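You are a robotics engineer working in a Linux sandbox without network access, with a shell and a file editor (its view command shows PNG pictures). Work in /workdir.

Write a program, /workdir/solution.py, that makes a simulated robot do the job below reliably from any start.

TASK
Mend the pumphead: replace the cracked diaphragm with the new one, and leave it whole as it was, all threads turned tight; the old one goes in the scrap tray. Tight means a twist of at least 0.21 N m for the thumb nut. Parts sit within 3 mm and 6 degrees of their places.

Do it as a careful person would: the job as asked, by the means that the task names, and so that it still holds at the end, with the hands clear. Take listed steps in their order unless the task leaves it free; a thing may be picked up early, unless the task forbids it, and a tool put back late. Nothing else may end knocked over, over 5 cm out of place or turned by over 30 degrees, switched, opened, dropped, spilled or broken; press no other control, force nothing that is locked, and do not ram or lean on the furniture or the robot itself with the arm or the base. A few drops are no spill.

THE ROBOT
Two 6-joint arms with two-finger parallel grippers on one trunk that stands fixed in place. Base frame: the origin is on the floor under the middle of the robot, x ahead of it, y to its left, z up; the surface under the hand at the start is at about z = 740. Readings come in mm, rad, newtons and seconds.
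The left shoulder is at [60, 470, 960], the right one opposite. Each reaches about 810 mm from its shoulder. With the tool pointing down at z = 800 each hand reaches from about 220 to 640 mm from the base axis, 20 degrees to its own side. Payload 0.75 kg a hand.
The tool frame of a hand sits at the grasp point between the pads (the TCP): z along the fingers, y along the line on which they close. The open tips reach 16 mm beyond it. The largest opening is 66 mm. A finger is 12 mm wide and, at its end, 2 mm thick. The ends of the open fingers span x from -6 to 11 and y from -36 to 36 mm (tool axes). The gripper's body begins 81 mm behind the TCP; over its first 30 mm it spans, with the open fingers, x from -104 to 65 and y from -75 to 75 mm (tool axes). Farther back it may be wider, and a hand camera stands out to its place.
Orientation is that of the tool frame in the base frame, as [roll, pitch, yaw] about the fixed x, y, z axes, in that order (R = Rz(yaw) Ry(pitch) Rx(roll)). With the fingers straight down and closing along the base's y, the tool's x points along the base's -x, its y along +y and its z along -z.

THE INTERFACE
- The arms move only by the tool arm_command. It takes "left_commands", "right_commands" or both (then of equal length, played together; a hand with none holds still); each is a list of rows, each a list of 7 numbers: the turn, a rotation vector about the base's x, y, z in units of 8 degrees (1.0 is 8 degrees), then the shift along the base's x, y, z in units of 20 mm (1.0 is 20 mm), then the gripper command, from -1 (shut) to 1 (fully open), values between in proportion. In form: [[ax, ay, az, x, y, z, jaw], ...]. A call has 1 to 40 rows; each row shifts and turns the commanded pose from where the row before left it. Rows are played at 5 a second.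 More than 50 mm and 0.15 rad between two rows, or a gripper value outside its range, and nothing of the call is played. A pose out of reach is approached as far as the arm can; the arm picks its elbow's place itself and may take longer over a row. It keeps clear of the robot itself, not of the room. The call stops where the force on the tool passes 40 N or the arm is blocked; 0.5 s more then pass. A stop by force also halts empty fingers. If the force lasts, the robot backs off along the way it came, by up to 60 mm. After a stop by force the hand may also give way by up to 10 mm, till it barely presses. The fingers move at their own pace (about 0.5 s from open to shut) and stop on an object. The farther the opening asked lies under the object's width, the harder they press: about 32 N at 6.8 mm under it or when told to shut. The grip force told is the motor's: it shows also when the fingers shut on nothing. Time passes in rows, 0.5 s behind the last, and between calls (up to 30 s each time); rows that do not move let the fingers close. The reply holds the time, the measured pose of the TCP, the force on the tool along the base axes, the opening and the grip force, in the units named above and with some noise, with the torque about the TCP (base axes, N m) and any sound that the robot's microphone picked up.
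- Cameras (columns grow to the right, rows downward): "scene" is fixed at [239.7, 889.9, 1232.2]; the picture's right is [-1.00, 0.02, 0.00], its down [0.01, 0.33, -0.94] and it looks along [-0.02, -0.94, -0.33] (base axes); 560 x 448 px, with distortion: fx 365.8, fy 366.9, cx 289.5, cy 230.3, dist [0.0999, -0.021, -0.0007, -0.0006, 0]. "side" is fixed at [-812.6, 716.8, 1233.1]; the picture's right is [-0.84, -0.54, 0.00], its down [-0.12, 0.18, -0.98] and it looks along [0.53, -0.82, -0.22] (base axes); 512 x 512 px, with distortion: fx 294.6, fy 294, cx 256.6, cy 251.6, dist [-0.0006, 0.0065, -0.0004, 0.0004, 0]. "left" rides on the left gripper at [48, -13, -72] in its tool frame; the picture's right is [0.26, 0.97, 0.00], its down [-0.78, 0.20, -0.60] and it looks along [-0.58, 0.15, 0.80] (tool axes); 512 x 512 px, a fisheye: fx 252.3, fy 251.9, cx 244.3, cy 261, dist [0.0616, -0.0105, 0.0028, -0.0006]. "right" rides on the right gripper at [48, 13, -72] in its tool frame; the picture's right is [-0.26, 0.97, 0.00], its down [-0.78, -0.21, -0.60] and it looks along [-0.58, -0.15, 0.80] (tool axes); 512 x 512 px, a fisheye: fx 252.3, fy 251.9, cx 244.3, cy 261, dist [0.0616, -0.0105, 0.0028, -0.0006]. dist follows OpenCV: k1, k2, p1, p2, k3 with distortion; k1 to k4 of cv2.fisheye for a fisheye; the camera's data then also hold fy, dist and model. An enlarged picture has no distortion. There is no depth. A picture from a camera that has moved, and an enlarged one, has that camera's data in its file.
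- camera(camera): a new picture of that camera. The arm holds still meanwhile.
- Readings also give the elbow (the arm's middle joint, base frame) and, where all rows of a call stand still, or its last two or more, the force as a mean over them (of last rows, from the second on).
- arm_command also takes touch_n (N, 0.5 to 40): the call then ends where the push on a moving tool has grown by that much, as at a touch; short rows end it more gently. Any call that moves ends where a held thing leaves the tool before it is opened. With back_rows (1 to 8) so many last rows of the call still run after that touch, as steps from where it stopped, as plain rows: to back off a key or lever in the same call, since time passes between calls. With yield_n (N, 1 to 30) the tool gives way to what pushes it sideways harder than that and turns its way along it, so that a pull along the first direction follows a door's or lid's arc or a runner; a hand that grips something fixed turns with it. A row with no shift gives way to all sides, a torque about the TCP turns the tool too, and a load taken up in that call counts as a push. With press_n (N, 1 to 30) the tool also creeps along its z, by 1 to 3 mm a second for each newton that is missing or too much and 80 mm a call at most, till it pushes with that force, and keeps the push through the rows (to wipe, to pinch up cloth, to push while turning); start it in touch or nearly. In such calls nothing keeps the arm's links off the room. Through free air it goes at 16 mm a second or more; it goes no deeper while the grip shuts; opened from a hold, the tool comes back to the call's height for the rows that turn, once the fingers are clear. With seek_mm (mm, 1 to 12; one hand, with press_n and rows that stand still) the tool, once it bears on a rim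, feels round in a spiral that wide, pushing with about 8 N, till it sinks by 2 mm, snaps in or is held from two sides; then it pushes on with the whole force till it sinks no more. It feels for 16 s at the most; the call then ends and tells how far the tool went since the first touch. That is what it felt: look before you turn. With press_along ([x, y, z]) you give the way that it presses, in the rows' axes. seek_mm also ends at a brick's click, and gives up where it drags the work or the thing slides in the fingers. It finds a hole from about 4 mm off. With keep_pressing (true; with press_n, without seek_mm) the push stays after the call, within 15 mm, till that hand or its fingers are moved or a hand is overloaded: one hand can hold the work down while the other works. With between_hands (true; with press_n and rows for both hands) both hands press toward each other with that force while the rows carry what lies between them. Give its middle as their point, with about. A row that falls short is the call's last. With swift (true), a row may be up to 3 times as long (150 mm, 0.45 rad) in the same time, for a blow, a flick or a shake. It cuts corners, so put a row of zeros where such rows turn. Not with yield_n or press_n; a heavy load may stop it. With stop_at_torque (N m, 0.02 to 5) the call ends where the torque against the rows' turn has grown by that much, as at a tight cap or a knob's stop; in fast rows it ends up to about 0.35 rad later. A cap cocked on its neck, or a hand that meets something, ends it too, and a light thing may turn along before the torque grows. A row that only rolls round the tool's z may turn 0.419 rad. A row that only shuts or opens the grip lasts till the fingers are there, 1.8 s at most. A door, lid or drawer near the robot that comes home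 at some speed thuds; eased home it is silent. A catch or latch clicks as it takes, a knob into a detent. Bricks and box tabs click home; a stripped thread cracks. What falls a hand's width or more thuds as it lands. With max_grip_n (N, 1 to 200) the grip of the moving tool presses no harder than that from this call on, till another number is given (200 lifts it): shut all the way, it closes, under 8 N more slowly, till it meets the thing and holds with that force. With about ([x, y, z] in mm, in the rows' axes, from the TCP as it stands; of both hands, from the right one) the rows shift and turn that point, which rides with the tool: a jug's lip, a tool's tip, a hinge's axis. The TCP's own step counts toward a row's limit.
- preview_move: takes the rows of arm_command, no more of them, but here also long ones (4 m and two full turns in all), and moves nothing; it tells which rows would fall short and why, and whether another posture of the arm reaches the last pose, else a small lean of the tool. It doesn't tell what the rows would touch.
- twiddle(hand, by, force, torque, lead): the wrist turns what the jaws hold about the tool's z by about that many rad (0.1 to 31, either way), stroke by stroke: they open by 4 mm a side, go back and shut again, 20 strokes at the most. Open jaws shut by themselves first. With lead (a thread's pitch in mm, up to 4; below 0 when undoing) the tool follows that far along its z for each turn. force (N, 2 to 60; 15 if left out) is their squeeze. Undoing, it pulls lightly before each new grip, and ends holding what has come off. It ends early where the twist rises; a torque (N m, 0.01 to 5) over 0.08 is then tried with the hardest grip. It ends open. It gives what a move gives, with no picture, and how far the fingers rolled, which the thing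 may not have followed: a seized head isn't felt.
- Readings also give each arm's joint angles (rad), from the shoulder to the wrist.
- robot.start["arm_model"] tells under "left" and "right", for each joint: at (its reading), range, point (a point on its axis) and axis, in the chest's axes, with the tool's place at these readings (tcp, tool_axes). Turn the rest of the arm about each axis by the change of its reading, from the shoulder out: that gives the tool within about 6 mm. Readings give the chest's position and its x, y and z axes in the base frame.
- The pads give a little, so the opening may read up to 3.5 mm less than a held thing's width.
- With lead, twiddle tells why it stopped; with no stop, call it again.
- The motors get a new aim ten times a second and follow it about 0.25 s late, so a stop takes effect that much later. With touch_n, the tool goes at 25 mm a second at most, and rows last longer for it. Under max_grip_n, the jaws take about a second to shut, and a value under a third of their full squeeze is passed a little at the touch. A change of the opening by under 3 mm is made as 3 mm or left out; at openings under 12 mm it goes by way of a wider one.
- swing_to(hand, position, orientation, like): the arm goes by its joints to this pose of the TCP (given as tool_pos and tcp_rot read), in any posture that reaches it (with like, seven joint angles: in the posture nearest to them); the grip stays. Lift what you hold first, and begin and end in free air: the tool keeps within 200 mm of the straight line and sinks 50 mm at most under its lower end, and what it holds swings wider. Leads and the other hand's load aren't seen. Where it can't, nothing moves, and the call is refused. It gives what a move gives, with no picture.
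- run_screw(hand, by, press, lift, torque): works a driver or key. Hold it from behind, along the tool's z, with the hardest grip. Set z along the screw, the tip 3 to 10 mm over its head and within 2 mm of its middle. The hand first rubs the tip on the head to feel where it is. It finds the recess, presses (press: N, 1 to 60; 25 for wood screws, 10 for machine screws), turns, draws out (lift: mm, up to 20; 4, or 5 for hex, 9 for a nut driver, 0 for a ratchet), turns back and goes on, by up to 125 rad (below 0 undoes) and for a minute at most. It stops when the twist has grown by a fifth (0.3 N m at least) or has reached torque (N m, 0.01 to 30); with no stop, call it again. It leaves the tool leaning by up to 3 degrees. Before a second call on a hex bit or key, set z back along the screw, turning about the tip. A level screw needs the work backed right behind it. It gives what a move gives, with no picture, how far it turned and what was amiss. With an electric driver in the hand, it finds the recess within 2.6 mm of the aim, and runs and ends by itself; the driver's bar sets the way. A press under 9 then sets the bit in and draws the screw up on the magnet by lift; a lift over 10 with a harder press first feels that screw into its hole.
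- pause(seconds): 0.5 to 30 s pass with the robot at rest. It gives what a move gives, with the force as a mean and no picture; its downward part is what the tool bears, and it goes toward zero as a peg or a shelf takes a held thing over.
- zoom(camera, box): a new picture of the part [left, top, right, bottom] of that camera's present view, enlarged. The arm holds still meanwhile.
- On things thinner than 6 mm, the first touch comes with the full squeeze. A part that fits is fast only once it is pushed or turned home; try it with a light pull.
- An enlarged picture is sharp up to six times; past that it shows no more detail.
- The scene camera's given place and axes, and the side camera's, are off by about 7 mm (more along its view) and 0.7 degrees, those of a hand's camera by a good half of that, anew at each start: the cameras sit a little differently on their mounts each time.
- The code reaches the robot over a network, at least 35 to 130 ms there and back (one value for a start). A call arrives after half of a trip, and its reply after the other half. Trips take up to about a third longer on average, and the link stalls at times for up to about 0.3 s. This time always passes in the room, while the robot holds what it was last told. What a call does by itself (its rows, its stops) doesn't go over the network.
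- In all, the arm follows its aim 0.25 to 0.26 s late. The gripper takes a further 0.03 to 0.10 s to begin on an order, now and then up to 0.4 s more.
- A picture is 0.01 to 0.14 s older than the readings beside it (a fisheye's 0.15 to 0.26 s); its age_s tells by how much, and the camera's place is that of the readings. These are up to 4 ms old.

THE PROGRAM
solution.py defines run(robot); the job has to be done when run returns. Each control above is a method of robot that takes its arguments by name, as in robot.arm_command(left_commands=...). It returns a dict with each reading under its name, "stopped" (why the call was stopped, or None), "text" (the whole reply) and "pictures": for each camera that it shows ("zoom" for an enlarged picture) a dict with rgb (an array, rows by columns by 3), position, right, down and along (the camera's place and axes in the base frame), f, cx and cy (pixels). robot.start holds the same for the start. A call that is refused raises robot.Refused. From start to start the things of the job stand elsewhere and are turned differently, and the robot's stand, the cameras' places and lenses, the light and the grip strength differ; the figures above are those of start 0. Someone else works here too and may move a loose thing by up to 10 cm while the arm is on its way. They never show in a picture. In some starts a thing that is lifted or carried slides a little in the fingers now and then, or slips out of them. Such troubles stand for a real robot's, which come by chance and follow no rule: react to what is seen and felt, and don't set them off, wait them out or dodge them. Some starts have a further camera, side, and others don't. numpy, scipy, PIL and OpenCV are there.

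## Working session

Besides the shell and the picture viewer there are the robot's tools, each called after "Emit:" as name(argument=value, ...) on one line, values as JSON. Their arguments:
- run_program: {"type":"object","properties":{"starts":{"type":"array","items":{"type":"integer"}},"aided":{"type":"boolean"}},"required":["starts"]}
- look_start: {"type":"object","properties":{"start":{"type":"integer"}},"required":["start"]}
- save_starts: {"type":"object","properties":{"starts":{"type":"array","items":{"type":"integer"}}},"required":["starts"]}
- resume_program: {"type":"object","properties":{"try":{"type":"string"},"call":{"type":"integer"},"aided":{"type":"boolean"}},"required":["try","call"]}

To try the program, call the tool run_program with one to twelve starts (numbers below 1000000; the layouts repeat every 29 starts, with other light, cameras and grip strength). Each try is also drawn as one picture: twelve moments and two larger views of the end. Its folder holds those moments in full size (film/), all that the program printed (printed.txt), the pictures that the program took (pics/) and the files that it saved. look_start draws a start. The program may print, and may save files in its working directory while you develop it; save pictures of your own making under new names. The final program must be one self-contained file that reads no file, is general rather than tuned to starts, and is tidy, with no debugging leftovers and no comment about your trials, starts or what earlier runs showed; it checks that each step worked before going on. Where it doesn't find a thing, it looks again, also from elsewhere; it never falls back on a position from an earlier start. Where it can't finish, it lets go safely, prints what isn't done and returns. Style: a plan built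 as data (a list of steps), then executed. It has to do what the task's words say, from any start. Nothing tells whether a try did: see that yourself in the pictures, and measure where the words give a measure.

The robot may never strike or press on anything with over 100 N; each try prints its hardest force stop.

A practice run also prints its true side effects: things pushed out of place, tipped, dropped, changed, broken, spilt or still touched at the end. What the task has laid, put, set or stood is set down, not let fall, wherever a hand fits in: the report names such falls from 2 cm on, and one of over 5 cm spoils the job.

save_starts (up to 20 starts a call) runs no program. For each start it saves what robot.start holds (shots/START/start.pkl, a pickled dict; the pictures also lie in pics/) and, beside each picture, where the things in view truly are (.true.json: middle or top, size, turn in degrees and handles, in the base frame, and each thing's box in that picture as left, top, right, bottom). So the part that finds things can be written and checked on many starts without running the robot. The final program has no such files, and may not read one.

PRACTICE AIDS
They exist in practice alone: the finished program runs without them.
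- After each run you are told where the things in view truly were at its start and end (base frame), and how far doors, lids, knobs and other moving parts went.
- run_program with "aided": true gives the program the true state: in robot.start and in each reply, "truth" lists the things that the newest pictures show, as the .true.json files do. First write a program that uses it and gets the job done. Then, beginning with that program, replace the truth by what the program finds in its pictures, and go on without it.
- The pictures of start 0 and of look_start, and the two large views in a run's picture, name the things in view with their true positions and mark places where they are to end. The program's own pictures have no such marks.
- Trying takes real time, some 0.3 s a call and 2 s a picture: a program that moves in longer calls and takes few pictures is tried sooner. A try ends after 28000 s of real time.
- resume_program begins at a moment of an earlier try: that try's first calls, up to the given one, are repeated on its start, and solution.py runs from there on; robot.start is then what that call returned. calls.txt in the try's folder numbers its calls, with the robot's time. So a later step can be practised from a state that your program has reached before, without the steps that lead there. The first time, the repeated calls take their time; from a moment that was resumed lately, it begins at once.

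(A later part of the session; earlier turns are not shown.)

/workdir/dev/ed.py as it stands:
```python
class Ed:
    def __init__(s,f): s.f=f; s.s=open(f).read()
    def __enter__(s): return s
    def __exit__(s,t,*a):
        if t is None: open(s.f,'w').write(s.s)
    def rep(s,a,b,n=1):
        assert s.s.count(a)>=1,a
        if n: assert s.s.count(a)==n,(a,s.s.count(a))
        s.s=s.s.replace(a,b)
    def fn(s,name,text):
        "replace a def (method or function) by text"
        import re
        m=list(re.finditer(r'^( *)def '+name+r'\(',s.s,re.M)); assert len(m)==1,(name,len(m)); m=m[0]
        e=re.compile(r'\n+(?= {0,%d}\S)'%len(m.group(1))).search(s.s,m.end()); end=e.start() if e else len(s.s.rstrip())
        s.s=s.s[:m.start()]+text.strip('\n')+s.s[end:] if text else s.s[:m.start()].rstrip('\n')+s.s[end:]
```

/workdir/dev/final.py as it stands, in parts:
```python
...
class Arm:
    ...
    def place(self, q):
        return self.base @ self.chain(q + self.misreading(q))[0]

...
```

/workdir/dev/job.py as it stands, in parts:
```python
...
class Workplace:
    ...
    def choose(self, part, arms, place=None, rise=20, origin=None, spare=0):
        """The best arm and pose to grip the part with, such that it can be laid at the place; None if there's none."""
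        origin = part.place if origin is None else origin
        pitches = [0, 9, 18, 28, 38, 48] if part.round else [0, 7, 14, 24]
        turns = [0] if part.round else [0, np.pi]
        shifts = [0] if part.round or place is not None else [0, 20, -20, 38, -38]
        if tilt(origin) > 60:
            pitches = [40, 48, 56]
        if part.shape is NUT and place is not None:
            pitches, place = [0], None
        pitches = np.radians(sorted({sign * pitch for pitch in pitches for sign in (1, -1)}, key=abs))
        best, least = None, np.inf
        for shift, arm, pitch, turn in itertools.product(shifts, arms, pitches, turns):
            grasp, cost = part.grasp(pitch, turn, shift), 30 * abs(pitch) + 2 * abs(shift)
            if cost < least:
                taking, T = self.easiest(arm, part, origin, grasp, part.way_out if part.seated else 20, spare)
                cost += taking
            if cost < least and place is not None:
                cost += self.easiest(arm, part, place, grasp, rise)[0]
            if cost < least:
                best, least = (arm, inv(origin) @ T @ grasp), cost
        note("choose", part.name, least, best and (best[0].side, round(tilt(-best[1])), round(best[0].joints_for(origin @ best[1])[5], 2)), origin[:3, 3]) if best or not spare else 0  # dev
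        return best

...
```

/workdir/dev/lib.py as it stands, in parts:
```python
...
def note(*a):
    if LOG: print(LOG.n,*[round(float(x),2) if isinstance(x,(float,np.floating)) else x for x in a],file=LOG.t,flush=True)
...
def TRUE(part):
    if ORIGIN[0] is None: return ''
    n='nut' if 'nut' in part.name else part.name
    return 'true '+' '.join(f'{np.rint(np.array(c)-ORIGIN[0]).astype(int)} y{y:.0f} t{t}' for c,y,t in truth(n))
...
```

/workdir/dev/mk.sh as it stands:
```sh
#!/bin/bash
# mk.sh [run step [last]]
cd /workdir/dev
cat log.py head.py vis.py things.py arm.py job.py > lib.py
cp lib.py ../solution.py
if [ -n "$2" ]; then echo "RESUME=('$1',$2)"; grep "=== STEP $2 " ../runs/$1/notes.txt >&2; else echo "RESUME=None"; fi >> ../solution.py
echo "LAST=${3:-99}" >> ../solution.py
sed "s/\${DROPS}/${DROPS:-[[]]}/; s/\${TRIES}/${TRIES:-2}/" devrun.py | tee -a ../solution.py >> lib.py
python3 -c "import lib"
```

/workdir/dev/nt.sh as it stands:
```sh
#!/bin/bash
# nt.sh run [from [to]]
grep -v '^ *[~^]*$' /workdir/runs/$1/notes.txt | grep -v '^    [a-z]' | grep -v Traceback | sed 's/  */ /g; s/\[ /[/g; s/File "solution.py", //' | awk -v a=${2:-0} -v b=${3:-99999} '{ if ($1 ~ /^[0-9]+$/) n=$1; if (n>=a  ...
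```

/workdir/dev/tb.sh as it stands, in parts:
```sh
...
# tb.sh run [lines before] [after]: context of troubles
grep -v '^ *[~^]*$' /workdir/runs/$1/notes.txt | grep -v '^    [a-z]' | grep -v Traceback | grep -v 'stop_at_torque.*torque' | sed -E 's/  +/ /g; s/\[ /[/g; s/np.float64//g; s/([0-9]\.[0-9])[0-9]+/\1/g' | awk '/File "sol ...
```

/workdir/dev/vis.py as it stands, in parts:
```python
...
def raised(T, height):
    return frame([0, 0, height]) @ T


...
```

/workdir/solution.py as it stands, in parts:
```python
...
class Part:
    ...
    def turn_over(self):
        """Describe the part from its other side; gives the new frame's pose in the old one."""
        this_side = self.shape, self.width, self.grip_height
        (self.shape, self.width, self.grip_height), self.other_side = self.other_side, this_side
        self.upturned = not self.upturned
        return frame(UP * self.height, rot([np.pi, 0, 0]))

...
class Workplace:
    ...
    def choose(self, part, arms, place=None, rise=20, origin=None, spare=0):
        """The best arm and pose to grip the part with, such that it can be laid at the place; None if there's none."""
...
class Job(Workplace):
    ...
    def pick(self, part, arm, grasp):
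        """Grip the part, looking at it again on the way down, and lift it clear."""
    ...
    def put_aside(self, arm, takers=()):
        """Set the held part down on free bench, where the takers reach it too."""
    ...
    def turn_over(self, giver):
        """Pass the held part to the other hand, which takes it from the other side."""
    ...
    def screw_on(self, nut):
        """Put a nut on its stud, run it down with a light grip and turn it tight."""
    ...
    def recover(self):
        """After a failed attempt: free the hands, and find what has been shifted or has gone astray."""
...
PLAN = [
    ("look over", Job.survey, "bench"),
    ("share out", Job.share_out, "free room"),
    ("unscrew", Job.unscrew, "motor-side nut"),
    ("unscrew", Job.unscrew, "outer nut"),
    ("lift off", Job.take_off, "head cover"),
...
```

```bash
cd /workdir/dev; TRIES=4 ./mk.sh 035_start60 10 11; cat >> ../solution.py <<'E'
def flip_first(job,nut):
    if not FLIPPED:
        FLIPPED.append(1)
        arm=job.turn_over(job.pick(nut,*job.choose(nut,job.arms))); job.put_aside(arm); note('FLIPPED',TRUE(nut))
        nut.turn_over(); nut.astray=nut.tumbled=True; job.recover()
    job.screw_on(nut)
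FLIPPED=[]; PLAN[10]=('screw on',flip_first,'outer nut')
E
```

```text
561 === STEP 10 screw on outer nut 892 40
```

Emit:
resume_program(try="035_start60", call=561, aided=true)

```text
start 60: the program ran to its end; ended at 1477 s after 303 calls; force stops 0; side effects: none; picture: runs/036_start60/film.png
truly, at the start (base frame, mm): new diaphragm middle [425.0, 283.0, 752.0], turned -121.0 degrees; valve plate middle [382.0, 20.0, 844.0], turned -90.0 degrees; head cover middle [382.0, 20.0, 862.0], turned -90.0 degrees; thumb nut middle [382.0, 59.0, 878.0], turned -90.0 degrees; thumb nut middle [382.0, -19.0, 878.0], turned -90.0 degrees; scrap tray top [392.0, -215.0, 744.0], turned 90.0 degrees; spares block middle [382.0, 190.0, 748.0], turned -90.0 degrees; spare pump middle [382.0, -20.0, 810.0], turned -90.0 degrees; blue plug middle [403.0, 349.0, 746.0], turned 90.0 degrees; blue lead middle [309.0, 373.0, 743.0]; blue plug middle [403.0, 396.0, 746.0], turned 90.0 degrees; scrap tray middle [392.0, -215.0, 752.0], turned -90.0 degrees; blue plug middle [403.0, 444.0, 746.0], turned 90.0 degrees; blue lead middle [309.0, 468.0, 743.0]; leaflet middle [670.0, -2.0, 873.0], turned -101.0 degrees; blue plug middle [403.0, 491.0, 746.0], turned 90.0 degrees
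truly, at the end (base frame, mm): new diaphragm middle [383.0, 19.0, 833.0], turned 104.0 degrees; valve plate middle [382.0, 20.0, 844.0], turned -90.0 degrees; head cover middle [383.0, 19.0, 862.0], turned -90.0 degrees; thumb nut middle [382.0, 59.0, 878.0], turned 25.0 degrees; thumb nut middle [263.0, -69.0, 748.0], turned -74.0 degrees; cracked diaphragm middle [395.0, -212.0, 757.0], turned -66.0 degrees; scrap tray top [392.0, -215.0, 744.0], turned 90.0 degrees; spare pump middle [382.0, -20.0, 810.0], turned -90.0 degrees; spares block middle [382.0, 190.0, 748.0], turned -90.0 degrees; cold pack middle [352.0, -390.0, 748.0], turned -95.0 degrees; leaflet middle [670.0, -2.0, 873.0], turned -101.0 degrees; brown mailer left inner wall middle [369.0, -506.0, 741.0], turned to 0.0 degrees (shut 90.0, open 0.0); sample case middle [462.0, -390.0, 749.0], turned -86.0 degrees; brown mailer left wall top middle [369.0, -540.0, 741.0], turned to 0.0 degrees (shut 90.0, open 0.0); scrap tray middle [392.0, -215.0, 752.0], turned -90.0 degrees; brown mailer left outer wall middle [369.0, -575.0, 741.0], turned to -0.0 degrees (shut 90.0, open 0.0)
truly, parts that move: brown mailer left inner wall turns from 90 (shut) to 0 (open) degrees: 0 at the start, 0 to 0 on the way, 0 at the end; brown mailer left wall top turns from 90 (shut) to 0 (open) degrees: 0 at the start, 0 to 0 on the way, 0 at the end; brown mailer left outer wall turns from 90 (shut) to 0 (open) degrees: -0 at the start, -0 to -0 on the way, -0 at the end; brown mailer left front ear turns from 90 (shut) to 0 (open) degrees: -0 at the start, -0 to -0 on the way, -0 at the end; brown mailer left back ear turns from 90 (shut) to 0 (open) degrees: 0 at the start, 0 to 0 on the way, 0 at the end; brown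 mailer left lid wing turns from 90 (shut) to 0 (open) degrees: 0 at the start, 0 to 0 on the way, 0 at the end
DONE
```

```bash
cd /workdir/dev; W=150 ./nt.sh 036_start60 0 190 | sed -E 's/np.float64//g; s/([0-9]\.[0-9])[0-9]+/\1/g; s/ \[-119 -89 8\] y-74 t0//' | head -60
```

```text
0 === STEP 10 screw on outer nut 0 1
0 choose outer nut 4.2 ('left', 0, (-0.3)) [-99.8 89.9 -0.5]
4 sight outer nut 0.9 85 [-99.7 90.0 -1.0] 0.4 true [-99 89 8] y167 t0
7 sight outer nut 0.9 82 [-99.9 90.2 -0.6] 0.4 true [-99 89 8] y167 t0
18 held outer nut 0.7 0.9 65 [0.0 -0. 0.5 0.6 -0.0 -0. ] at [-98.2 88.6 14.4] 0.7 true [-98 87 23] y167 t0
27 sight outer nut 0.9 53 [-40.2 -17.0 347.8] 90.1 true [-41 -22 349] y-179 t90
30 sight outer nut 0.7 38 [-40.2 -15.2 347.5] 90.0 true [-41 -22 349] y-179 t90
33 sight outer nut 0.7 45 [-40.0 -13.8 347.6] 90.7 true [-41 -22 349] y-179 t90
49 held outer nut 0.3 0.7 75 [-0.0 0.7 -0.1 0.7 0.1 0. ] at [-40.7 -14.1 348.0] 91.2 true [-41 -23 349] y-179 t90
52 spot outer nut right 8.8 False [-120. 20. 0. -0. -0. -90.0]
56 held outer nut 0.4 0.9 89 [0.0 0.6 -0.0 -0.7 0. -0. ] at [-120.1 20.3 39.3] 0.6 true [-119 21 48] y20 t178
59 held outer nut 0.9 0.9 87 at [-120.1 18.3 15.9] 0.1 true [-120 19 25] y20 t178
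62 held outer nut 0.8 0.8 78 at [-120.3 19.9 5.0] 0.2 true [-120 20 14] y20 t178
63 down 1.5 [-120.7 20.3 0.4 ] [2.7, 3.8, 0.3]
64 down 4 [-119.8 21.3 0.1] [3.6, 6.4, 2.8]
68 sight outer nut 0.9 105 [-119.7 21.3 -0.5 ] 0.6 true [-120 22 9] y20 t179
68 FLIPPED true [-120 22 9] y20 t179
76 check pump 0.8 424 [0.4 -0.6 -1.3 0.2 0.4 -0.0]
79 seen outer nut 0.8 91 [-119.3 21.3 6.5] 1.8 0.0
82 again outer nut 0.8 89 [-119.2 20.9 6.2] 1.9
97 examine outer nut False [(186, 0), (260, 1)] true [-120 22 9] y20 t179
97 choose outer nut inf None [-119.3 21.7 -1.7]
97 choose outer nut inf None [-119.3 21.7 -1.7]
102 seen outer nut 0.8 86 [-119.2 21.0 6.5] 2.6 0.0
105 again outer nut 0.8 89 [-119.0 21.0 6.6] 2.2
119 examine outer nut True [(260, 2), (187, 1)] true [-120 22 9] y20 t179
119 choose outer nut 7.3 ('right', 0, (-0.3)) [-119.3 21.5 -1.1]
123 sight outer nut 0.9 108 [-119.5 21.0 -1.2] 1.8 true [-120 22 9] y20 t179
126 sight outer nut 0.8 96 [-120.1 20.8 -0.1] 1.2 true [-120 22 9] y20 t179
139 held outer nut 0.7 0.8 75 [-0.0 0.0 0.5 -0.7 -0.0 -0. ] at [-119.8 22.8 15.6] 0.9 true [-119 24 24] y20 t179
148 sight outer nut 0.9 53 [-51.5 -15.4 349.8] 93.0 true [-52 -7 350] y0 t91
151 sight outer nut 0.9 60 [-51.4 -14.2 350.6] 93.5 true [-52 -7 350] y0 t91
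154 sight outer nut 0.9 59 [-51.0 -15.0 350.1] 92.5 true [-52 -7 350] y0 t91
169 held outer nut 0.2 0.9 63 [0.0 0.9 -0.1 0.0 -0.0 0. ] at [-51.5 -14.8 351.4] 92.5 true [-52 -7 351] y0 t91
172 spot outer nut left 1.3 False [100. 100. 0. 0. 0. 75.0]
176 held outer nut 0.7 0.8 57 at [101.4 100.2 38.1] 0.1 true [102 99 46] y-87 t3
179 held outer nut 0.7 0.8 57 at [98.4 102.1 17.1] 0.4 true [99 100 25] y-87 t3
182 held outer nut 0.7 0.8 56 at [100.9 99.8 6.7] 0.0 true [102 98 15] y-88 t3
183 down 1.5 [99.5 101.1 0.7] [-0.9, 0.2, -0.9]
187 sight outer nut 0.9 80 [100.0 101.0 0.3 ] 1.3 true [100 100 8] y-88 t0
187 choose outer nut 0.7 ('left', 0, (0.3)) [100.0 101.0 0.3 ]
```

```bash
cd /workdir/dev; cat > p15.py <<'E'
from ed import Ed
with Ed('job.py') as e:
    e.rep('''        origin = part.place if origin is None else origin
''','''        origin = raised(part.place, max(-part.place[2, 3], 0)) if origin is None else origin
''')
E
python3 p15.py; TRIES=8 ./mk.sh
```

```text
(no output)
```

Emit:
run_program(starts=[61,65,66,67,68,69,70,71,72,73,75,78], aided=true)

```text
start 61: the program ran to its end; ended at 1481 s after 847 calls; force stops 0; side effects: none; picture: runs/037_start61/film.png
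truly, at the start (base frame, mm): new diaphragm middle [329.0, 176.0, 753.0], turned -49.0 degrees; valve plate middle [432.0, 70.0, 844.0], turned -90.0 degrees; head cover middle [432.0, 70.0, 862.0], turned -90.0 degrees; thumb nut middle [432.0, 109.0, 878.0], turned -90.0 degrees; thumb nut middle [432.0, 31.0, 878.0], turned -90.0 degrees; scrap tray top [442.0, -165.0, 744.0], turned 90.0 degrees; spare pump middle [432.0, 30.0, 810.0], turned -90.0 degrees; scrap tray middle [442.0, -165.0, 752.0], turned -90.0 degrees; spares block middle [408.0, 190.0, 748.0], turned -80.0 degrees; cold pack middle [402.0, -340.0, 748.0], turned -95.0 degrees; blue lead middle [358.0, 423.0, 743.0]; blue plug middle [453.0, 400.0, 746.0], turned 90.0 degrees; sample case middle [512.0, -340.0, 749.0], turned -86.0 degrees; blue plug middle [453.0, 446.0, 746.0], turned 90.0 degrees; leaflet middle [711.0, 60.0, 873.0], turned -71.0 degrees
truly, at the end (base frame, mm): valve plate middle [432.0, 70.0, 844.0], turned -90.0 degrees; head cover middle [432.0, 71.0, 862.0], turned -90.0 degrees; thumb nut middle [432.0, 109.0, 878.0], turned -17.0 degrees; thumb nut middle [432.0, 31.0, 878.0], turned -38.0 degrees; cracked diaphragm middle [443.0, -164.0, 756.0], turned -105.0 degrees; scrap tray top [442.0, -165.0, 744.0], turned 90.0 degrees; blue lead middle [358.0, 423.0, 743.0]; cold pack middle [402.0, -340.0, 748.0], turned -95.0 degrees; blue plug middle [453.0, 400.0, 746.0], turned 90.0 degrees; brown mailer left inner wall middle [420.0, -456.0, 741.0], turned to 0.0 degrees (shut 90.0, open 0.0); blue lead middle [358.0, 518.0, 743.0]; blue plug middle [453.0, 446.0, 746.0], turned 90.0 degrees; brown mailer left wall top middle [420.0, -490.0, 741.0], turned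 to 0.0 degrees (shut 90.0, open 0.0); brown mailer left front ear middle [331.0, -534.0, 741.0], turned to -0.0 degrees (shut 90.0, open 0.0); blue plug middle [453.0, 495.0, 746.0], turned 90.0 degrees; brown mailer left outer wall middle [420.0, -525.0, 741.0], turned to -0.0 degrees (shut 90.0, open 0.0)
truly, parts that move: brown mailer left inner wall turns from 90 (shut) to 0 (open) degrees: 0 at the start, 0 to 0 on the way, 0 at the end; brown mailer left wall top turns from 90 (shut) to 0 (open) degrees: 0 at the start, 0 to 0 on the way, 0 at the end; brown mailer left front ear turns from 90 (shut) to 0 (open) degrees: -0 at the start, -0 to -0 on the way, -0 at the end; brown mailer left outer wall turns from 90 (shut) to 0 (open) degrees: -0 at the start, -0 to -0 on the way, -0 at the end; brown mailer left back ear turns from 90 (shut) to 0 (open) degrees: 0 at the start, 0 to 0 on the way, 0 at the end; brown mailer front wall turns from 90 (shut) to 0 (open) degrees: 0 at the start, 0 to 0 on the way, 0 at the end
T put back valve plate: stopped in row 6 (left hand): held thing left tool.
DONE

start 65: the program ran to its end; ended at 1576 s after 898 calls; force stops 0; side effects: none; picture: runs/037_start65/film.png
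truly, at the start (base frame, mm): new diaphragm middle [421.0, 183.0, 752.0], turned 119.0 degrees; valve plate middle [482.0, -80.0, 844.0], turned -90.0 degrees; head cover middle [482.0, -80.0, 862.0], turned -90.0 degrees; thumb nut middle [482.0, -41.0, 878.0], turned -90.0 degrees; thumb nut middle [482.0, -119.0, 878.0], turned -90.0 degrees; scrap tray top [492.0, -315.0, 744.0], turned 90.0 degrees; spare pump middle [482.0, -120.0, 810.0], turned -90.0 degrees; scrap tray middle [492.0, -315.0, 752.0], turned -90.0 degrees; spares block middle [482.0, 90.0, 748.0], turned -90.0 degrees; blue lead middle [409.0, 273.0, 743.0]; cold pack middle [452.0, -490.0, 748.0], turned -95.0 degrees; blue plug middle [503.0, 249.0, 746.0], turned 90.0 degrees; leaflet middle [726.0, -148.0, 873.0], turned -106.0 degrees; blue plug middle [503.0, 296.0, 746.0], turned 90.0 degrees; sample case middle [562.0, -490.0, 749.0], turned -86.0 degrees; blue lead middle [409.0, 368.0, 743.0]
truly, at the end (base frame, mm): new diaphragm middle [482.0, -80.0, 833.0], turned -121.0 degrees; valve plate middle [481.0, -80.0, 844.0], turned -90.0 degrees; head cover middle [482.0, -80.0, 862.0], turned -90.0 degrees; thumb nut middle [482.0, -41.0, 878.0], turned 31.0 degrees; thumb nut middle [482.0, -119.0, 878.0], turned -37.0 degrees; cracked diaphragm middle [495.0, -315.0, 756.0], turned -90.0 degrees; scrap tray top [492.0, -315.0, 744.0], turned 90.0 degrees; blue lead middle [409.0, 368.0, 743.0]; cold pack middle [452.0, -490.0, 748.0], turned -95.0 degrees; blue lead middle [409.0, 273.0, 743.0]; blue plug middle [503.0, 391.0, 746.0], turned 90.0 degrees; blue plug middle [503.0, 438.0, 746.0], turned 90.0 degrees; scrap tray middle [492.0, -315.0, 752.0], turned -90.0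 degrees; blue plug middle [503.0, 344.0, 746.0], turned 90.0 degrees; blue plug middle [503.0, 296.0, 746.0], turned 90.0 degrees; blue plug middle [503.0, 249.0, 746.0], turned 90.0 degrees
truly, parts that move: brown mailer left inner wall turns from 90 (shut) to 0 (open) degrees: 0 at the start, 0 to 0 on the way, 0 at the end; brown mailer left wall top turns from 90 (shut) to 0 (open) degrees: 0 at the start, 0 to 0 on the way, 0 at the end; brown mailer left front ear turns from 90 (shut) to 0 (open) degrees: -0 at the start, -0 to -0 on the way, -0 at the end; brown mailer left outer wall turns from 90 (shut) to 0 (open) degrees: -0 at the start, -0 to -0 on the way, -0 at the end; brown mailer left back ear turns from 90 (shut) to 0 (open) degrees: 0 at the start, 0 to 0 on the way, 0 at the end
T screw on outer nut: outer nut sits badly in fingers.
DONE

start 66: the program ran to its end; ended at 1480 s after 863 calls; force stops 0; side effects: none; picture: runs/037_start66/film.png
truly, at the start (base frame, mm): new diaphragm middle [324.0, -96.0, 752.0], turned -101.0 degrees; valve plate middle [432.0, -30.0, 844.0], turned -90.0 degrees; head cover middle [432.0, -30.0, 862.0], turned -90.0 degrees; thumb nut middle [432.0, 9.0, 878.0], turned -90.0 degrees; thumb nut middle [432.0, -69.0, 878.0], turned -90.0 degrees; scrap tray top [442.0, -265.0, 744.0], turned 90.0 degrees; spares block middle [432.0, 140.0, 748.0], turned -90.0 degrees; spare pump middle [432.0, -70.0, 810.0], turned -90.0 degrees; blue lead middle [359.0, 323.0, 743.0]; blue plug middle [453.0, 299.0, 746.0], turned 90.0 degrees; scrap tray middle [442.0, -265.0, 752.0], turned -90.0 degrees; blue plug middle [453.0, 346.0, 746.0], turned 90.0 degrees; cold pack middle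 [402.0, -440.0, 748.0], turned -95.0 degrees; leaflet middle [678.0, -34.0, 873.0], turned -90.0 degrees; blue plug middle [453.0, 394.0, 746.0], turned 90.0 degrees; blue lead middle [359.0, 418.0, 743.0]
truly, at the end (base frame, mm): valve plate middle [432.0, -29.0, 844.0], turned -90.0 degrees; head cover middle [432.0, -29.0, 862.0], turned -90.0 degrees; thumb nut middle [432.0, 9.0, 878.0], turned 25.0 degrees; thumb nut middle [432.0, -69.0, 878.0], turned -148.0 degrees; cracked diaphragm middle [444.0, -264.0, 756.0], turned 105.0 degrees; scrap tray top [442.0, -265.0, 744.0], turned 90.0 degrees; blue lead middle [359.0, 418.0, 743.0]; cold pack middle [402.0, -440.0, 748.0], turned -95.0 degrees; blue lead middle [359.0, 323.0, 743.0]; blue plug middle [453.0, 394.0, 746.0], turned 90.0 degrees; blue plug middle [453.0, 441.0, 746.0], turned 90.0 degrees; blue plug middle [453.0, 346.0, 746.0], turned 90.0 degrees; blue plug middle [453.0, 488.0, 746.0], turned 90.0 degrees; blue plug middle [453.0, 299.0, 746.0], turned 90.0 degrees; scrap tray middle [442.0, -265.0, 752.0], turned -90.0 degrees; sample case middle [512.0, -440.0, 749.0], turned -86.0 degrees
truly, parts that move: brown mailer left inner wall turns from 90 (shut) to 0 (open) degrees: 0 at the start, 0 to 0 on the way, 0 at the end; brown mailer left wall top turns from 90 (shut) to 0 (open) degrees: 0 at the start, 0 to 0 on the way, 0 at the end; brown mailer left front ear turns from 90 (shut) to 0 (open) degrees: -0 at the start, -0 to -0 on the way, -0 at the end; brown mailer left outer wall turns from 90 (shut) to 0 (open) degrees: -0 at the start, -0 to -0 on the way, -0 at the end; brown mailer left back ear turns from 90 (shut) to 0 (open) degrees: 0 at the start, 0 to 0 on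 the way, 0 at the end; brown mailer left lid wing turns from 90 (shut) to 0 (open) degrees: 0 at the start, 0 to 0 on the way, 0 at the end
T put back valve plate: valve plate is not where it was.
DONE

start 67: the program ran to its end; ended at 1924 s after 1084 calls; force stops 2, the hardest at 40 N; side effects: none; picture: runs/037_start67/film.png
truly, at the start (base frame, mm): new diaphragm middle [317.0, 71.0, 752.0], turned 125.0 degrees; valve plate middle [432.0, -30.0, 844.0], turned -90.0 degrees; head cover middle [432.0, -30.0, 862.0], turned -90.0 degrees; thumb nut middle [432.0, 9.0, 878.0], turned -90.0 degrees; thumb nut middle [432.0, -69.0, 878.0], turned -90.0 degrees; scrap tray top [442.0, -265.0, 744.0], turned 90.0 degrees; spare pump middle [432.0, -70.0, 810.0], turned -90.0 degrees; spares block middle [432.0, 140.0, 748.0], turned -90.0 degrees; scrap tray middle [442.0, -265.0, 752.0], turned -90.0 degrees; blue plug middle [453.0, 299.0, 746.0], turned 90.0 degrees; blue lead middle [359.0, 323.0, 743.0]; blue plug middle [453.0, 346.0, 746.0], turned 90.0 degrees; leaflet middle [695.0, -42.0, 873.0], turned -92.0 degrees; cold pack middle [402.0, -440.0, 748.0], turned -95.0 degrees; blue plug middle [453.0, 394.0, 746.0], turned 90.0 degrees; blue lead middle [359.0, 418.0, 743.0]
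truly, at the end (base frame, mm): new diaphragm middle [433.0, -29.0, 833.0], turned -175.0 degrees; valve plate middle [433.0, -29.0, 844.0], turned -90.0 degrees; head cover middle [433.0, -29.0, 862.0], turned -90.0 degrees; thumb nut middle [433.0, 10.0, 878.0], turned -171.0 degrees; thumb nut middle [433.0, -68.0, 878.0], turned -135.0 degrees; scrap tray top [442.0, -265.0, 744.0], turned 90.0 degrees; blue lead middle [359.0, 418.0, 743.0]; cold pack middle [402.0, -440.0, 748.0], turned -95.0 degrees; blue lead middle [359.0, 323.0, 743.0]; blue plug middle [453.0, 394.0, 746.0], turned 90.0 degrees; blue plug middle [453.0, 441.0, 746.0], turned 90.0 degrees; blue plug middle [453.0, 346.0, 746.0], turned 90.0 degrees; blue plug middle [453.0, 488.0, 746.0], turned 90.0 degrees; blue plug middle [453.0, 299.0, 746.0], turned 90.0 degrees; scrap tray middle [442.0, -265.0, 752.0], turned -90.0 degrees; sample case middle [512.0, -440.0, 749.0], turned -86.0 degrees
truly, parts that move: brown mailer left inner wall turns from 90 (shut) to 0 (open) degrees: 0 at the start, 0 to 0 on the way, 0 at the end; brown mailer left wall top turns from 90 (shut) to 0 (open) degrees: 0 at the start, 0 to 0 on the way, 0 at the end; brown mailer left front ear turns from 90 (shut) to 0 (open) degrees: -0 at the start, -0 to -0 on the way, -0 at the end; brown mailer left outer wall turns from 90 (shut) to 0 (open) degrees: -0 at the start, -0 to -0 on the way, -0 at the end; brown mailer left lid wing turns from 90 (shut) to 0 (open) degrees: 0 at the start, 0 to 0 on the way, 0 at the end; brown mailer left back ear turns from 90 (shut) to 0 (open) degrees: 0 at the start, 0 to 0 on the way, 0 at the end
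T screw on outer nut: outer nut is not where it was.
T screw on outer nut: stopped in row 4 (left hand): force on tool passed its limit at 40 N (the readings are from after stop).
T screw on outer nut: stopped in row 5 (left hand): held thing left tool.
T screw on motor-side nut: stopped in row 5 (right hand): force on tool passed its limit at 40 N (the readings are from after stop).
DONE

start 68: the program ran to its end; ended at 1282 s after 732 calls; force stops 0; side effects: none; picture: runs/037_start68/film.png
truly, at the start (base frame, mm): new diaphragm middle [286.0, 183.0, 752.0], turned -173.0 degrees; valve plate middle [382.0, 120.0, 844.0], turned -90.0 degrees; head cover middle [382.0, 120.0, 862.0], turned -90.0 degrees; thumb nut middle [382.0, 159.0, 878.0], turned -90.0 degrees; thumb nut middle [382.0, 81.0, 878.0], turned -90.0 degrees; scrap tray top [392.0, -115.0, 744.0], turned 90.0 degrees; spare pump middle [382.0, 80.0, 810.0], turned -90.0 degrees; scrap tray middle [392.0, -115.0, 752.0], turned -90.0 degrees; spares block middle [382.0, 290.0, 748.0], turned -90.0 degrees; cold pack middle [352.0, -290.0, 748.0], turned -95.0 degrees; sample case middle [462.0, -290.0, 749.0], turned -86.0 degrees
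truly, at the end (base frame, mm): new diaphragm middle [382.0, 120.0, 833.0], turned -113.0 degrees; valve plate middle [382.0, 119.0, 844.0], turned -90.0 degrees; head cover middle [383.0, 120.0, 862.0], turned -90.0 degrees; thumb nut middle [382.0, 159.0, 878.0], turned 92.0 degrees; thumb nut middle [382.0, 81.0, 878.0], turned -10.0 degrees; cracked diaphragm middle [395.0, -113.0, 756.0], turned -105.0 degrees; scrap tray top [392.0, -115.0, 744.0], turned 90.0 degrees; brown mailer left inner wall middle [369.0, -406.0, 741.0], turned to 0.0 degrees (shut 90.0, open 0.0); brown mailer left wall top middle [369.0, -440.0, 741.0], turned to 0.0 degrees (shut 90.0, open 0.0); blue plug middle [403.0, 449.0, 746.0], turned 90.0 degrees; blue lead middle [309.0, 473.0, 743.0]; brown mailer left outer wall middle [369.0, -475.0, 741.0], turned to -0.0 degrees (shut 90.0, open 0.0); cold pack middle [352.0, -290.0, 748.0], turned -95.0 degrees; brown mailer left front ear middle [280.0, -484.0, 741.0], turned to -0.0 degrees (shut 90.0, open 0.0); spares block middle [382.0, 290.0, 748.0], turned -90.0 degrees; blue plug middle [403.0, 496.0, 746.0], turned 90.0 degrees
truly, parts that move: brown mailer left inner wall turns from 90 (shut) to 0 (open) degrees: 0 at the start, 0 to 0 on the way, 0 at the end; brown mailer left wall top turns from 90 (shut) to 0 (open) degrees: 0 at the start, 0 to 0 on the way, 0 at the end; brown mailer left outer wall turns from 90 (shut) to 0 (open) degrees: -0 at the start, -0 to -0 on the way, -0 at the end; brown mailer left front ear turns from 90 (shut) to 0 (open) degrees: -0 at the start, -0 to -0 on the way, -0 at the end; brown mailer left back ear turns from 90 (shut) to 0 (open) degrees: 0 at the start, 0 to 0 on the way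, 0 at the end; brown mailer front wall turns from 90 (shut) to 0 (open) degrees: 0 at the start, 0 to 0 on the way, 0 at the end
DONE

start 69: the program ran to its end; ended at 1470 s after 861 calls; force stops 0; side effects: none; picture: runs/037_start69/film.png
truly, at the start (base frame, mm): new diaphragm middle [429.0, 331.0, 752.0], turned 32.0 degrees; valve plate middle [432.0, 70.0, 844.0], turned -90.0 degrees; head cover middle [432.0, 70.0, 862.0], turned -90.0 degrees; thumb nut middle [432.0, 109.0, 878.0], turned -90.0 degrees; thumb nut middle [432.0, 31.0, 878.0], turned -90.0 degrees; scrap tray top [442.0, -165.0, 744.0], turned 90.0 degrees; spares block middle [432.0, 240.0, 748.0], turned -90.0 degrees; blue plug middle [453.0, 399.0, 746.0], turned 90.0 degrees; blue lead middle [359.0, 423.0, 743.0]; blue plug middle [453.0, 446.0, 746.0], turned 90.0 degrees; spare pump middle [432.0, 30.0, 810.0], turned -90.0 degrees; blue plug middle [453.0, 494.0, 746.0], turned 90.0 degrees; leaflet middle [692.0, 154.0, 873.0], turned -70.0 degrees; blue lead middle [359.0, 518.0, 743.0]; scrap tray middle [442.0, -165.0, 752.0], turned -90.0 degrees; blue plug middle [453.0, 541.0, 746.0], turned 90.0 degrees
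truly, at the end (base frame, mm): new diaphragm middle [433.0, 70.0, 833.0], turned 32.0 degrees; valve plate middle [433.0, 69.0, 844.0], turned -90.0 degrees; head cover middle [433.0, 69.0, 862.0], turned -90.0 degrees; thumb nut middle [432.0, 109.0, 878.0], turned -23.0 degrees; thumb nut middle [432.0, 31.0, 878.0], turned -54.0 degrees; cracked diaphragm middle [443.0, -165.0, 756.0], turned -101.0 degrees; scrap tray top [442.0, -165.0, 744.0], turned 90.0 degrees; blue lead middle [359.0, 423.0, 743.0]; cold pack middle [402.0, -340.0, 748.0], turned -95.0 degrees; brown mailer left inner wall middle [419.0, -456.0, 741.0], turned to 0.0 degrees (shut 90.0, open 0.0); blue plug middle [453.0, 399.0, 746.0], turned 90.0 degrees; blue lead middle [359.0, 518.0, 743.0]; blue plug middle [453.0, 446.0, 746.0], turned 90.0 degrees; brown mailer left wall top middle [419.0, -490.0, 741.0], turned to 0.0 degrees (shut 90.0, open 0.0); brown mailer left front ear middle [330.0, -534.0, 741.0], turned to -0.0 degrees (shut 90.0, open 0.0); blue plug middle [453.0, 494.0, 746.0], turned 90.0 degrees
truly, parts that move: brown mailer left inner wall turns from 90 (shut) to 0 (open) degrees: 0 at the start, 0 to 0 on the way, 0 at the end; brown mailer left wall top turns from 90 (shut) to 0 (open) degrees: 0 at the start, 0 to 0 on the way, 0 at the end; brown mailer left front ear turns from 90 (shut) to 0 (open) degrees: -0 at the start, -0 to -0 on the way, -0 at the end; brown mailer left outer wall turns from 90 (shut) to 0 (open) degrees: -0 at the start, -0 to -0 on the way, -0 at the end; brown mailer left back ear turns from 90 (shut) to 0 (open) degrees: 0 at the start, 0 to 0 on the way, 0 at the end; brown mailer front wall turns from 90 (shut) to 0 (open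) degrees: 0 at the start, 0 to 0 on the way, 0 at the end
T screw on motor-side nut: stopped in row 8 (left hand): held thing left tool.
DONE

start 70: the program ran to its end; ended at 1369 s after 788 calls; force stops 0; side effects: none; picture: runs/037_start70/film.png
truly, at the start (base frame, mm): new diaphragm middle [307.0, 124.0, 752.0], turned 12.0 degrees; valve plate middle [432.0, 70.0, 844.0], turned -90.0 degrees; head cover middle [432.0, 70.0, 862.0], turned -90.0 degrees; thumb nut middle [432.0, 109.0, 878.0], turned -90.0 degrees; thumb nut middle [432.0, 31.0, 878.0], turned -90.0 degrees; scrap tray top [442.0, -165.0, 744.0], turned 90.0 degrees; spare pump middle [432.0, 30.0, 810.0], turned -90.0 degrees; scrap tray middle [442.0, -165.0, 752.0], turned -90.0 degrees; spares block middle [432.0, 240.0, 748.0], turned -90.0 degrees; cold pack middle [402.0, -340.0, 748.0], turned -95.0 degrees; blue lead middle [359.0, 423.0, 743.0]; blue plug middle [453.0, 399.0, 746.0], turned 90.0 degrees; sample case middle [512.0, -340.0, 749.0], turned -86.0 degrees; blue plug middle [453.0, 446.0, 746.0], turned 90.0 degrees
truly, at the end (base frame, mm): new diaphragm middle [432.0, 69.0, 833.0], turned -137.0 degrees; valve plate middle [431.0, 71.0, 844.0], turned -90.0 degrees; head cover middle [432.0, 70.0, 862.0], turned -90.0 degrees; thumb nut middle [432.0, 109.0, 878.0], turned -13.0 degrees; thumb nut middle [432.0, 31.0, 878.0], turned -25.0 degrees; cracked diaphragm middle [444.0, -164.0, 756.0], turned -91.0 degrees; blue lead middle [359.0, 423.0, 743.0]; cold pack middle [402.0, -340.0, 748.0], turned -95.0 degrees; brown mailer left inner wall middle [419.0, -456.0, 741.0], turned to 0.0 degrees (shut 90.0, open 0.0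); blue plug middle [453.0, 399.0, 746.0], turned 90.0 degrees; blue lead middle [359.0, 518.0, 743.0]; blue plug middle [453.0, 446.0, 746.0], turned 90.0 degrees; brown mailer left wall top middle [419.0, -490.0, 741.0], turned to 0.0 degrees (shut 90.0, open 0.0); brown mailer left front ear middle [330.0, -534.0, 741.0], turned to -0.0 degrees (shut 90.0, open 0.0); blue plug middle [453.0, 494.0, 746.0], turned 90.0 degrees; brown mailer left outer wall middle [419.0, -525.0, 741.0], turned to -0.0 degrees (shut 90.0, open 0.0)
truly, parts that move: brown mailer left inner wall turns from 90 (shut) to 0 (open) degrees: 0 at the start, 0 to 0 on the way, 0 at the end; brown mailer left wall top turns from 90 (shut) to 0 (open) degrees: 0 at the start, 0 to 0 on the way, 0 at the end; brown mailer left front ear turns from 90 (shut) to 0 (open) degrees: -0 at the start, -0 to -0 on the way, -0 at the end; brown mailer left outer wall turns from 90 (shut) to 0 (open) degrees: -0 at the start, -0 to -0 on the way, -0 at the end; brown mailer left back ear turns from 90 (shut) to 0 (open) degrees: 0 at the start, 0 to 0 on the way, 0 at the end
DONE

start 71: the program ran to its end; ended at 1442 s after 817 calls; force stops 0; side effects: none; picture: runs/037_start71/film.png
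truly, at the start (base frame, mm): new diaphragm middle [277.0, 58.0, 752.0], turned -46.0 degrees; valve plate middle [382.0, -30.0, 844.0], turned -90.0 degrees; head cover middle [382.0, -30.0, 862.0], turned -90.0 degrees; thumb nut middle [382.0, 9.0, 878.0], turned -90.0 degrees; thumb nut middle [382.0, -69.0, 878.0], turned -90.0 degrees; scrap tray top [392.0, -265.0, 744.0], turned 90.0 degrees; spare pump middle [382.0, -70.0, 810.0], turned -90.0 degrees; spares block middle [382.0, 140.0, 748.0], turned -90.0 degrees; scrap tray middle [392.0, -265.0, 752.0], turned -90.0 degrees; blue plug middle [403.0, 299.0, 746.0], turned 90.0 degrees; leaflet middle [635.0, 22.0, 873.0], turned -97.0 degrees; blue lead middle [309.0, 323.0, 743.0]; blue plug middle [403.0, 346.0, 746.0], turned 90.0 degrees; cold pack middle [352.0, -440.0, 748.0], turned -95.0 degrees; blue plug middle [403.0, 394.0, 746.0], turned 90.0 degrees; blue lead middle [309.0, 418.0, 743.0]
truly, at the end (base frame, mm): valve plate middle [381.0, -30.0, 844.0], turned -90.0 degrees; head cover middle [382.0, -30.0, 862.0], turned -90.0 degrees; thumb nut middle [382.0, 9.0, 878.0], turned -19.0 degrees; thumb nut middle [382.0, -69.0, 878.0], turned -25.0 degrees; cracked diaphragm middle [394.0, -264.0, 756.0], turned 105.0 degrees; scrap tray top [392.0, -265.0, 744.0], turned 90.0 degrees; cold pack middle [352.0, -440.0, 748.0], turned -95.0 degrees; blue lead middle [309.0, 418.0, 743.0]; blue plug middle [403.0, 394.0, 746.0], turned 90.0 degrees; blue plug middle [403.0, 441.0, 746.0], turned 90.0 degrees; blue plug middle [403.0, 346.0, 746.0], turned 90.0 degrees; blue lead middle [309.0, 323.0, 743.0]; blue plug middle [403.0, 488.0, 746.0], turned 90.0 degrees; blue plug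 middle [403.0, 299.0, 746.0], turned 90.0 degrees; sample case middle [462.0, -440.0, 749.0], turned -86.0 degrees; scrap tray middle [392.0, -265.0, 752.0], turned -90.0 degrees
truly, parts that move: brown mailer left inner wall turns from 90 (shut) to 0 (open) degrees: 0 at the start, 0 to 0 on the way, 0 at the end; brown mailer left wall top turns from 90 (shut) to 0 (open) degrees: 0 at the start, 0 to 0 on the way, 0 at the end; brown mailer left outer wall turns from 90 (shut) to 0 (open) degrees: -0 at the start, -0 to -0 on the way, -0 at the end; brown mailer left front ear turns from 90 (shut) to 0 (open) degrees: -0 at the start, -0 to -0 on the way, -0 at the end; brown mailer left back ear turns from 90 (shut) to 0 (open) degrees: 0 at the start, 0 to 0 on the way, 0 at the end
T put back valve plate: valve plate is not where it was.
DONE

start 72: the program ran to its end; ended at 1350 s after 804 calls; force stops 0; side effects: none; picture: runs/037_start72/film.png
truly, at the start (base frame, mm): new diaphragm middle [396.0, 262.0, 752.0], turned -116.0 degrees; valve plate middle [382.0, 20.0, 844.0], turned -90.0 degrees; head cover middle [382.0, 20.0, 862.0], turned -90.0 degrees; thumb nut middle [382.0, 59.0, 878.0], turned -90.0 degrees; thumb nut middle [382.0, -19.0, 878.0], turned -90.0 degrees; scrap tray top [392.0, -215.0, 744.0], turned 90.0 degrees; spares block middle [382.0, 190.0, 748.0], turned -90.0 degrees; spare pump middle [382.0, -20.0, 810.0], turned -90.0 degrees; blue plug middle [403.0, 349.0, 746.0], turned 90.0 degrees; scrap tray middle [392.0, -215.0, 752.0], turned -90.0 degrees; blue lead middle [309.0, 373.0, 743.0]; leaflet middle [632.0, 32.0, 873.0], turned -75.0 degrees; blue plug middle [403.0, 396.0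, 746.0], turned 90.0 degrees; blue plug middle [403.0, 444.0, 746.0], turned 90.0 degrees; blue lead middle [309.0, 468.0, 743.0]
truly, at the end (base frame, mm): new diaphragm middle [382.0, 20.0, 833.0], turned -101.0 degrees; valve plate middle [382.0, 20.0, 844.0], turned -90.0 degrees; head cover middle [382.0, 20.0, 862.0], turned -90.0 degrees; thumb nut middle [382.0, 59.0, 878.0], turned -34.0 degrees; thumb nut middle [382.0, -19.0, 878.0], turned -23.0 degrees; cracked diaphragm middle [397.0, -215.0, 756.0], turned -75.0 degrees; scrap tray top [392.0, -215.0, 744.0], turned 90.0 degrees; cold pack middle [352.0, -390.0, 748.0], turned -95.0 degrees; blue lead middle [309.0, 373.0, 743.0]; blue plug middle [403.0, 396.0, 746.0], turned 90.0 degrees; blue lead middle [309.0, 468.0, 743.0]; blue plug middle [403.0, 349.0, 746.0], turned 90.0 degrees; blue plug middle [403.0, 444.0, 746.0], turned 90.0 degrees; blue plug middle [403.0, 491.0, 746.0], turned 90.0 degrees; sample case middle [462.0, -390.0, 749.0], turned -86.0 degrees; brown mailer left inner wall middle [369.0, -506.0, 741.0], turned to 0.0 degrees (shut 90.0, open 0.0)
truly, parts that move: brown mailer left inner wall turns from 90 (shut) to 0 (open) degrees: 0 at the start, 0 to 0 on the way, 0 at the end; brown mailer left wall top turns from 90 (shut) to 0 (open) degrees: 0 at the start, 0 to 0 on the way, 0 at the end; brown mailer left outer wall turns from 90 (shut) to 0 (open) degrees: -0 at the start, -0 to -0 on the way, -0 at the end; brown mailer left front ear turns from 90 (shut) to 0 (open) degrees: -0 at the start, -0 to -0 on the way, -0 at the end; brown mailer left back ear turns from 90 (shut) to 0 (open) degrees: 0 at the start, 0 to 0 on the way, 0 at the end
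DONE

start 73: the program ran to its end; ended at 1441 s after 831 calls; force stops 0; side effects: none; picture: runs/037_start73/film.png
truly, at the start (base frame, mm): new diaphragm middle [456.0, 37.0, 752.0], turned -158.0 degrees; valve plate middle [432.0, -80.0, 844.0], turned -90.0 degrees; head cover middle [432.0, -80.0, 862.0], turned -90.0 degrees; thumb nut middle [432.0, -41.0, 878.0], turned -90.0 degrees; thumb nut middle [432.0, -119.0, 878.0], turned -90.0 degrees; scrap tray top [442.0, -315.0, 744.0], turned 90.0 degrees; spare pump middle [432.0, -120.0, 810.0], turned -90.0 degrees; spares block middle [552.0, 69.0, 748.0], turned -76.0 degrees; blue plug middle [453.0, 249.0, 746.0], turned 90.0 degrees; blue lead middle [359.0, 273.0, 743.0]; blue plug middle [453.0, 296.0, 746.0], turned 90.0 degrees; scrap tray middle [442.0, -315.0, 752.0], turned -90.0 degrees; blue plug middle [453.0, 344.0, 746.0], turned 90.0 degrees; blue lead middle [359.0, 368.0, 743.0]
truly, at the end (base frame, mm): new diaphragm middle [432.0, -79.0, 833.0], turned 139.0 degrees; valve plate middle [432.0, -79.0, 844.0], turned -90.0 degrees; head cover middle [431.0, -79.0, 862.0], turned -89.0 degrees; thumb nut middle [432.0, -41.0, 878.0], turned -21.0 degrees; thumb nut middle [432.0, -119.0, 878.0], turned -23.0 degrees; cracked diaphragm middle [445.0, -312.0, 756.0], turned 105.0 degrees; scrap tray top [442.0, -315.0, 744.0], turned 90.0 degrees; blue lead middle [359.0, 368.0, 743.0]; cold pack middle [402.0, -490.0, 748.0], turned -95.0 degrees; blue plug middle [453.0, 391.0, 746.0], turned 90.0 degrees; blue plug middle [453.0, 438.0, 746.0], turned 90.0 degrees; blue plug middle [453.0, 344.0, 746.0], turned 90.0 degrees; blue lead middle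 [359.0, 273.0, 743.0]; scrap tray middle [442.0, -315.0, 752.0], turned -90.0 degrees; blue plug middle [453.0, 296.0, 746.0], turned 90.0 degrees; blue plug middle [453.0, 249.0, 746.0], turned 90.0 degrees
truly, parts that move: brown mailer left inner wall turns from 90 (shut) to 0 (open) degrees: 0 at the start, 0 to 0 on the way, 0 at the end; brown mailer left wall top turns from 90 (shut) to 0 (open) degrees: 0 at the start, 0 to 0 on the way, 0 at the end; brown mailer left front ear turns from 90 (shut) to 0 (open) degrees: -0 at the start, -0 to -0 on the way, -0 at the end; brown mailer left lid wing turns from 90 (shut) to 0 (open) degrees: 0 at the start, 0 to 0 on the way, 0 at the end; brown mailer left back ear turns from 90 (shut) to 0 (open) degrees: 0 at the start, 0 to 0 on the way, 0 at the end
DONE

start 75: the program ran to its end; ended at 1455 s after 839 calls; force stops 0; side effects: none; picture: runs/037_start75/film.png
truly, at the start (base frame, mm): new diaphragm middle [274.0, -43.0, 752.0], turned 38.0 degrees; valve plate middle [382.0, -30.0, 844.0], turned -90.0 degrees; head cover middle [382.0, -30.0, 862.0], turned -90.0 degrees; thumb nut middle [382.0, 9.0, 878.0], turned -90.0 degrees; thumb nut middle [382.0, -69.0, 878.0], turned -90.0 degrees; scrap tray top [392.0, -265.0, 744.0], turned 90.0 degrees; spares block middle [382.0, 140.0, 748.0], turned -90.0 degrees; spare pump middle [382.0, -70.0, 810.0], turned -90.0 degrees; blue plug middle [403.0, 299.0, 746.0], turned 90.0 degrees; scrap tray middle [392.0, -265.0, 752.0], turned -90.0 degrees; blue lead middle [309.0, 323.0, 743.0]; blue plug middle [403.0, 346.0, 746.0], turned 90.0 degrees; blue plug middle [403.0, 394.0, 746.0], turned 90.0 degrees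; cold pack middle [352.0, -440.0, 748.0], turned -95.0 degrees; blue lead middle [309.0, 418.0, 743.0]; blue plug middle [403.0, 441.0, 746.0], turned 90.0 degrees
truly, at the end (base frame, mm): new diaphragm middle [382.0, -30.0, 833.0], turned 8.0 degrees; valve plate middle [382.0, -31.0, 844.0], turned -90.0 degrees; head cover middle [383.0, -30.0, 862.0], turned -90.0 degrees; thumb nut middle [382.0, 9.0, 878.0], turned 171.0 degrees; thumb nut middle [382.0, -69.0, 878.0], turned 4.0 degrees; cracked diaphragm middle [394.0, -264.0, 756.0], turned -75.0 degrees; scrap tray top [392.0, -265.0, 744.0], turned 90.0 degrees; cold pack middle [352.0, -440.0, 748.0], turned -95.0 degrees; blue lead middle [309.0, 418.0, 743.0]; blue plug middle [403.0, 394.0, 746.0], turned 90.0 degrees; blue plug middle [403.0, 441.0, 746.0], turned 90.0 degrees; blue plug middle [403.0, 346.0, 746.0], turned 90.0 degrees; blue lead middle [309.0, 323.0, 743.0]; blue plug middle [403.0, 488.0, 746.0], turned 90.0 degrees; blue plug middle [403.0, 299.0, 746.0], turned 90.0 degrees; sample case middle [462.0, -440.0, 749.0], turned -86.0 degrees
truly, parts that move: brown mailer left inner wall turns from 90 (shut) to 0 (open) degrees: 0 at the start, 0 to 0 on the way, 0 at the end; brown mailer left wall top turns from 90 (shut) to 0 (open) degrees: 0 at the start, 0 to 0 on the way, 0 at the end; brown mailer left outer wall turns from 90 (shut) to 0 (open) degrees: -0 at the start, -0 to -0 on the way, -0 at the end; brown mailer left front ear turns from 90 (shut) to 0 (open) degrees: -0 at the start, -0 to -0 on the way, -0 at the end
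T screw on motor-side nut: motor-side nut is not where it was.
DONE

start 78: the program ran to its end; ended at 1352 s after 791 calls; force stops 0; side effects: none; picture: runs/037_start78/film.png
truly, at the start (base frame, mm): new diaphragm middle [352.0, 269.0, 752.0], turned 29.0 degrees; valve plate middle [332.0, 20.0, 844.0], turned -90.0 degrees; head cover middle [332.0, 20.0, 862.0], turned -90.0 degrees; thumb nut middle [332.0, 59.0, 878.0], turned -90.0 degrees; thumb nut middle [332.0, -19.0, 878.0], turned -90.0 degrees; scrap tray top [342.0, -215.0, 744.0], turned 90.0 degrees; spare pump middle [332.0, -20.0, 810.0], turned -90.0 degrees; spares block middle [332.0, 190.0, 748.0], turned -90.0 degrees; blue plug middle [353.0, 349.0, 746.0], turned 90.0 degrees; leaflet middle [591.0, 119.0, 873.0], turned -72.0 degrees; scrap tray middle [342.0, -215.0, 752.0], turned -90.0 degrees; blue plug middle [353.0, 396.0, 746.0], turned 90.0 degrees; blue lead middle [259.0, 373.0, 743.0]; blue plug middle [353.0, 444.0, 746.0], turned 90.0 degrees; blue lead middle [259.0, 468.0, 743.0]; blue plug middle [353.0, 491.0, 746.0], turned 90.0 degrees
truly, at the end (base frame, mm): new diaphragm middle [332.0, 20.0, 833.0], turned -136.0 degrees; valve plate middle [332.0, 20.0, 844.0], turned -90.0 degrees; head cover middle [332.0, 20.0, 862.0], turned -90.0 degrees; thumb nut middle [332.0, 59.0, 878.0], turned -13.0 degrees; thumb nut middle [332.0, -19.0, 878.0], turned -24.0 degrees; cracked diaphragm middle [343.0, -213.0, 756.0], turned -60.0 degrees; scrap tray top [342.0, -215.0, 744.0], turned 90.0 degrees; cold pack middle [302.0, -390.0, 748.0], turned -95.0 degrees; blue plug middle [353.0, 396.0, 746.0], turned 90.0 degrees;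 blue plug middle [353.0, 444.0, 746.0], turned 90.0 degrees; blue plug middle [353.0, 349.0, 746.0], turned 90.0 degrees; sample case middle [412.0, -390.0, 749.0], turned -86.0 degrees; blue lead middle [259.0, 373.0, 743.0]; blue plug middle [353.0, 491.0, 746.0], turned 90.0 degrees; blue lead middle [259.0, 468.0, 743.0]; brown mailer left inner wall middle [319.0, -506.0, 741.0], turned to 0.0 degrees (shut 90.0, open 0.0)
truly, parts that move: brown mailer left inner wall turns from 90 (shut) to 0 (open) degrees: 0 at the start, 0 to 0 on the way, 0 at the end; brown mailer left wall top turns from 90 (shut) to 0 (open) degrees: 0 at the start, 0 to 0 on the way, 0 at the end; brown mailer left outer wall turns from 90 (shut) to 0 (open) degrees: -0 at the start, -0 to -0 on the way, -0 at the end; brown mailer left back ear turns from 90 (shut) to 0 (open) degrees: 0 at the start, 0 to 0 on the way, 0 at the end; brown mailer left front ear turns from 90 (shut) to 0 (open) degrees: -0 at the start, -0 to -0 on the way, -0 at the end
DONE
```

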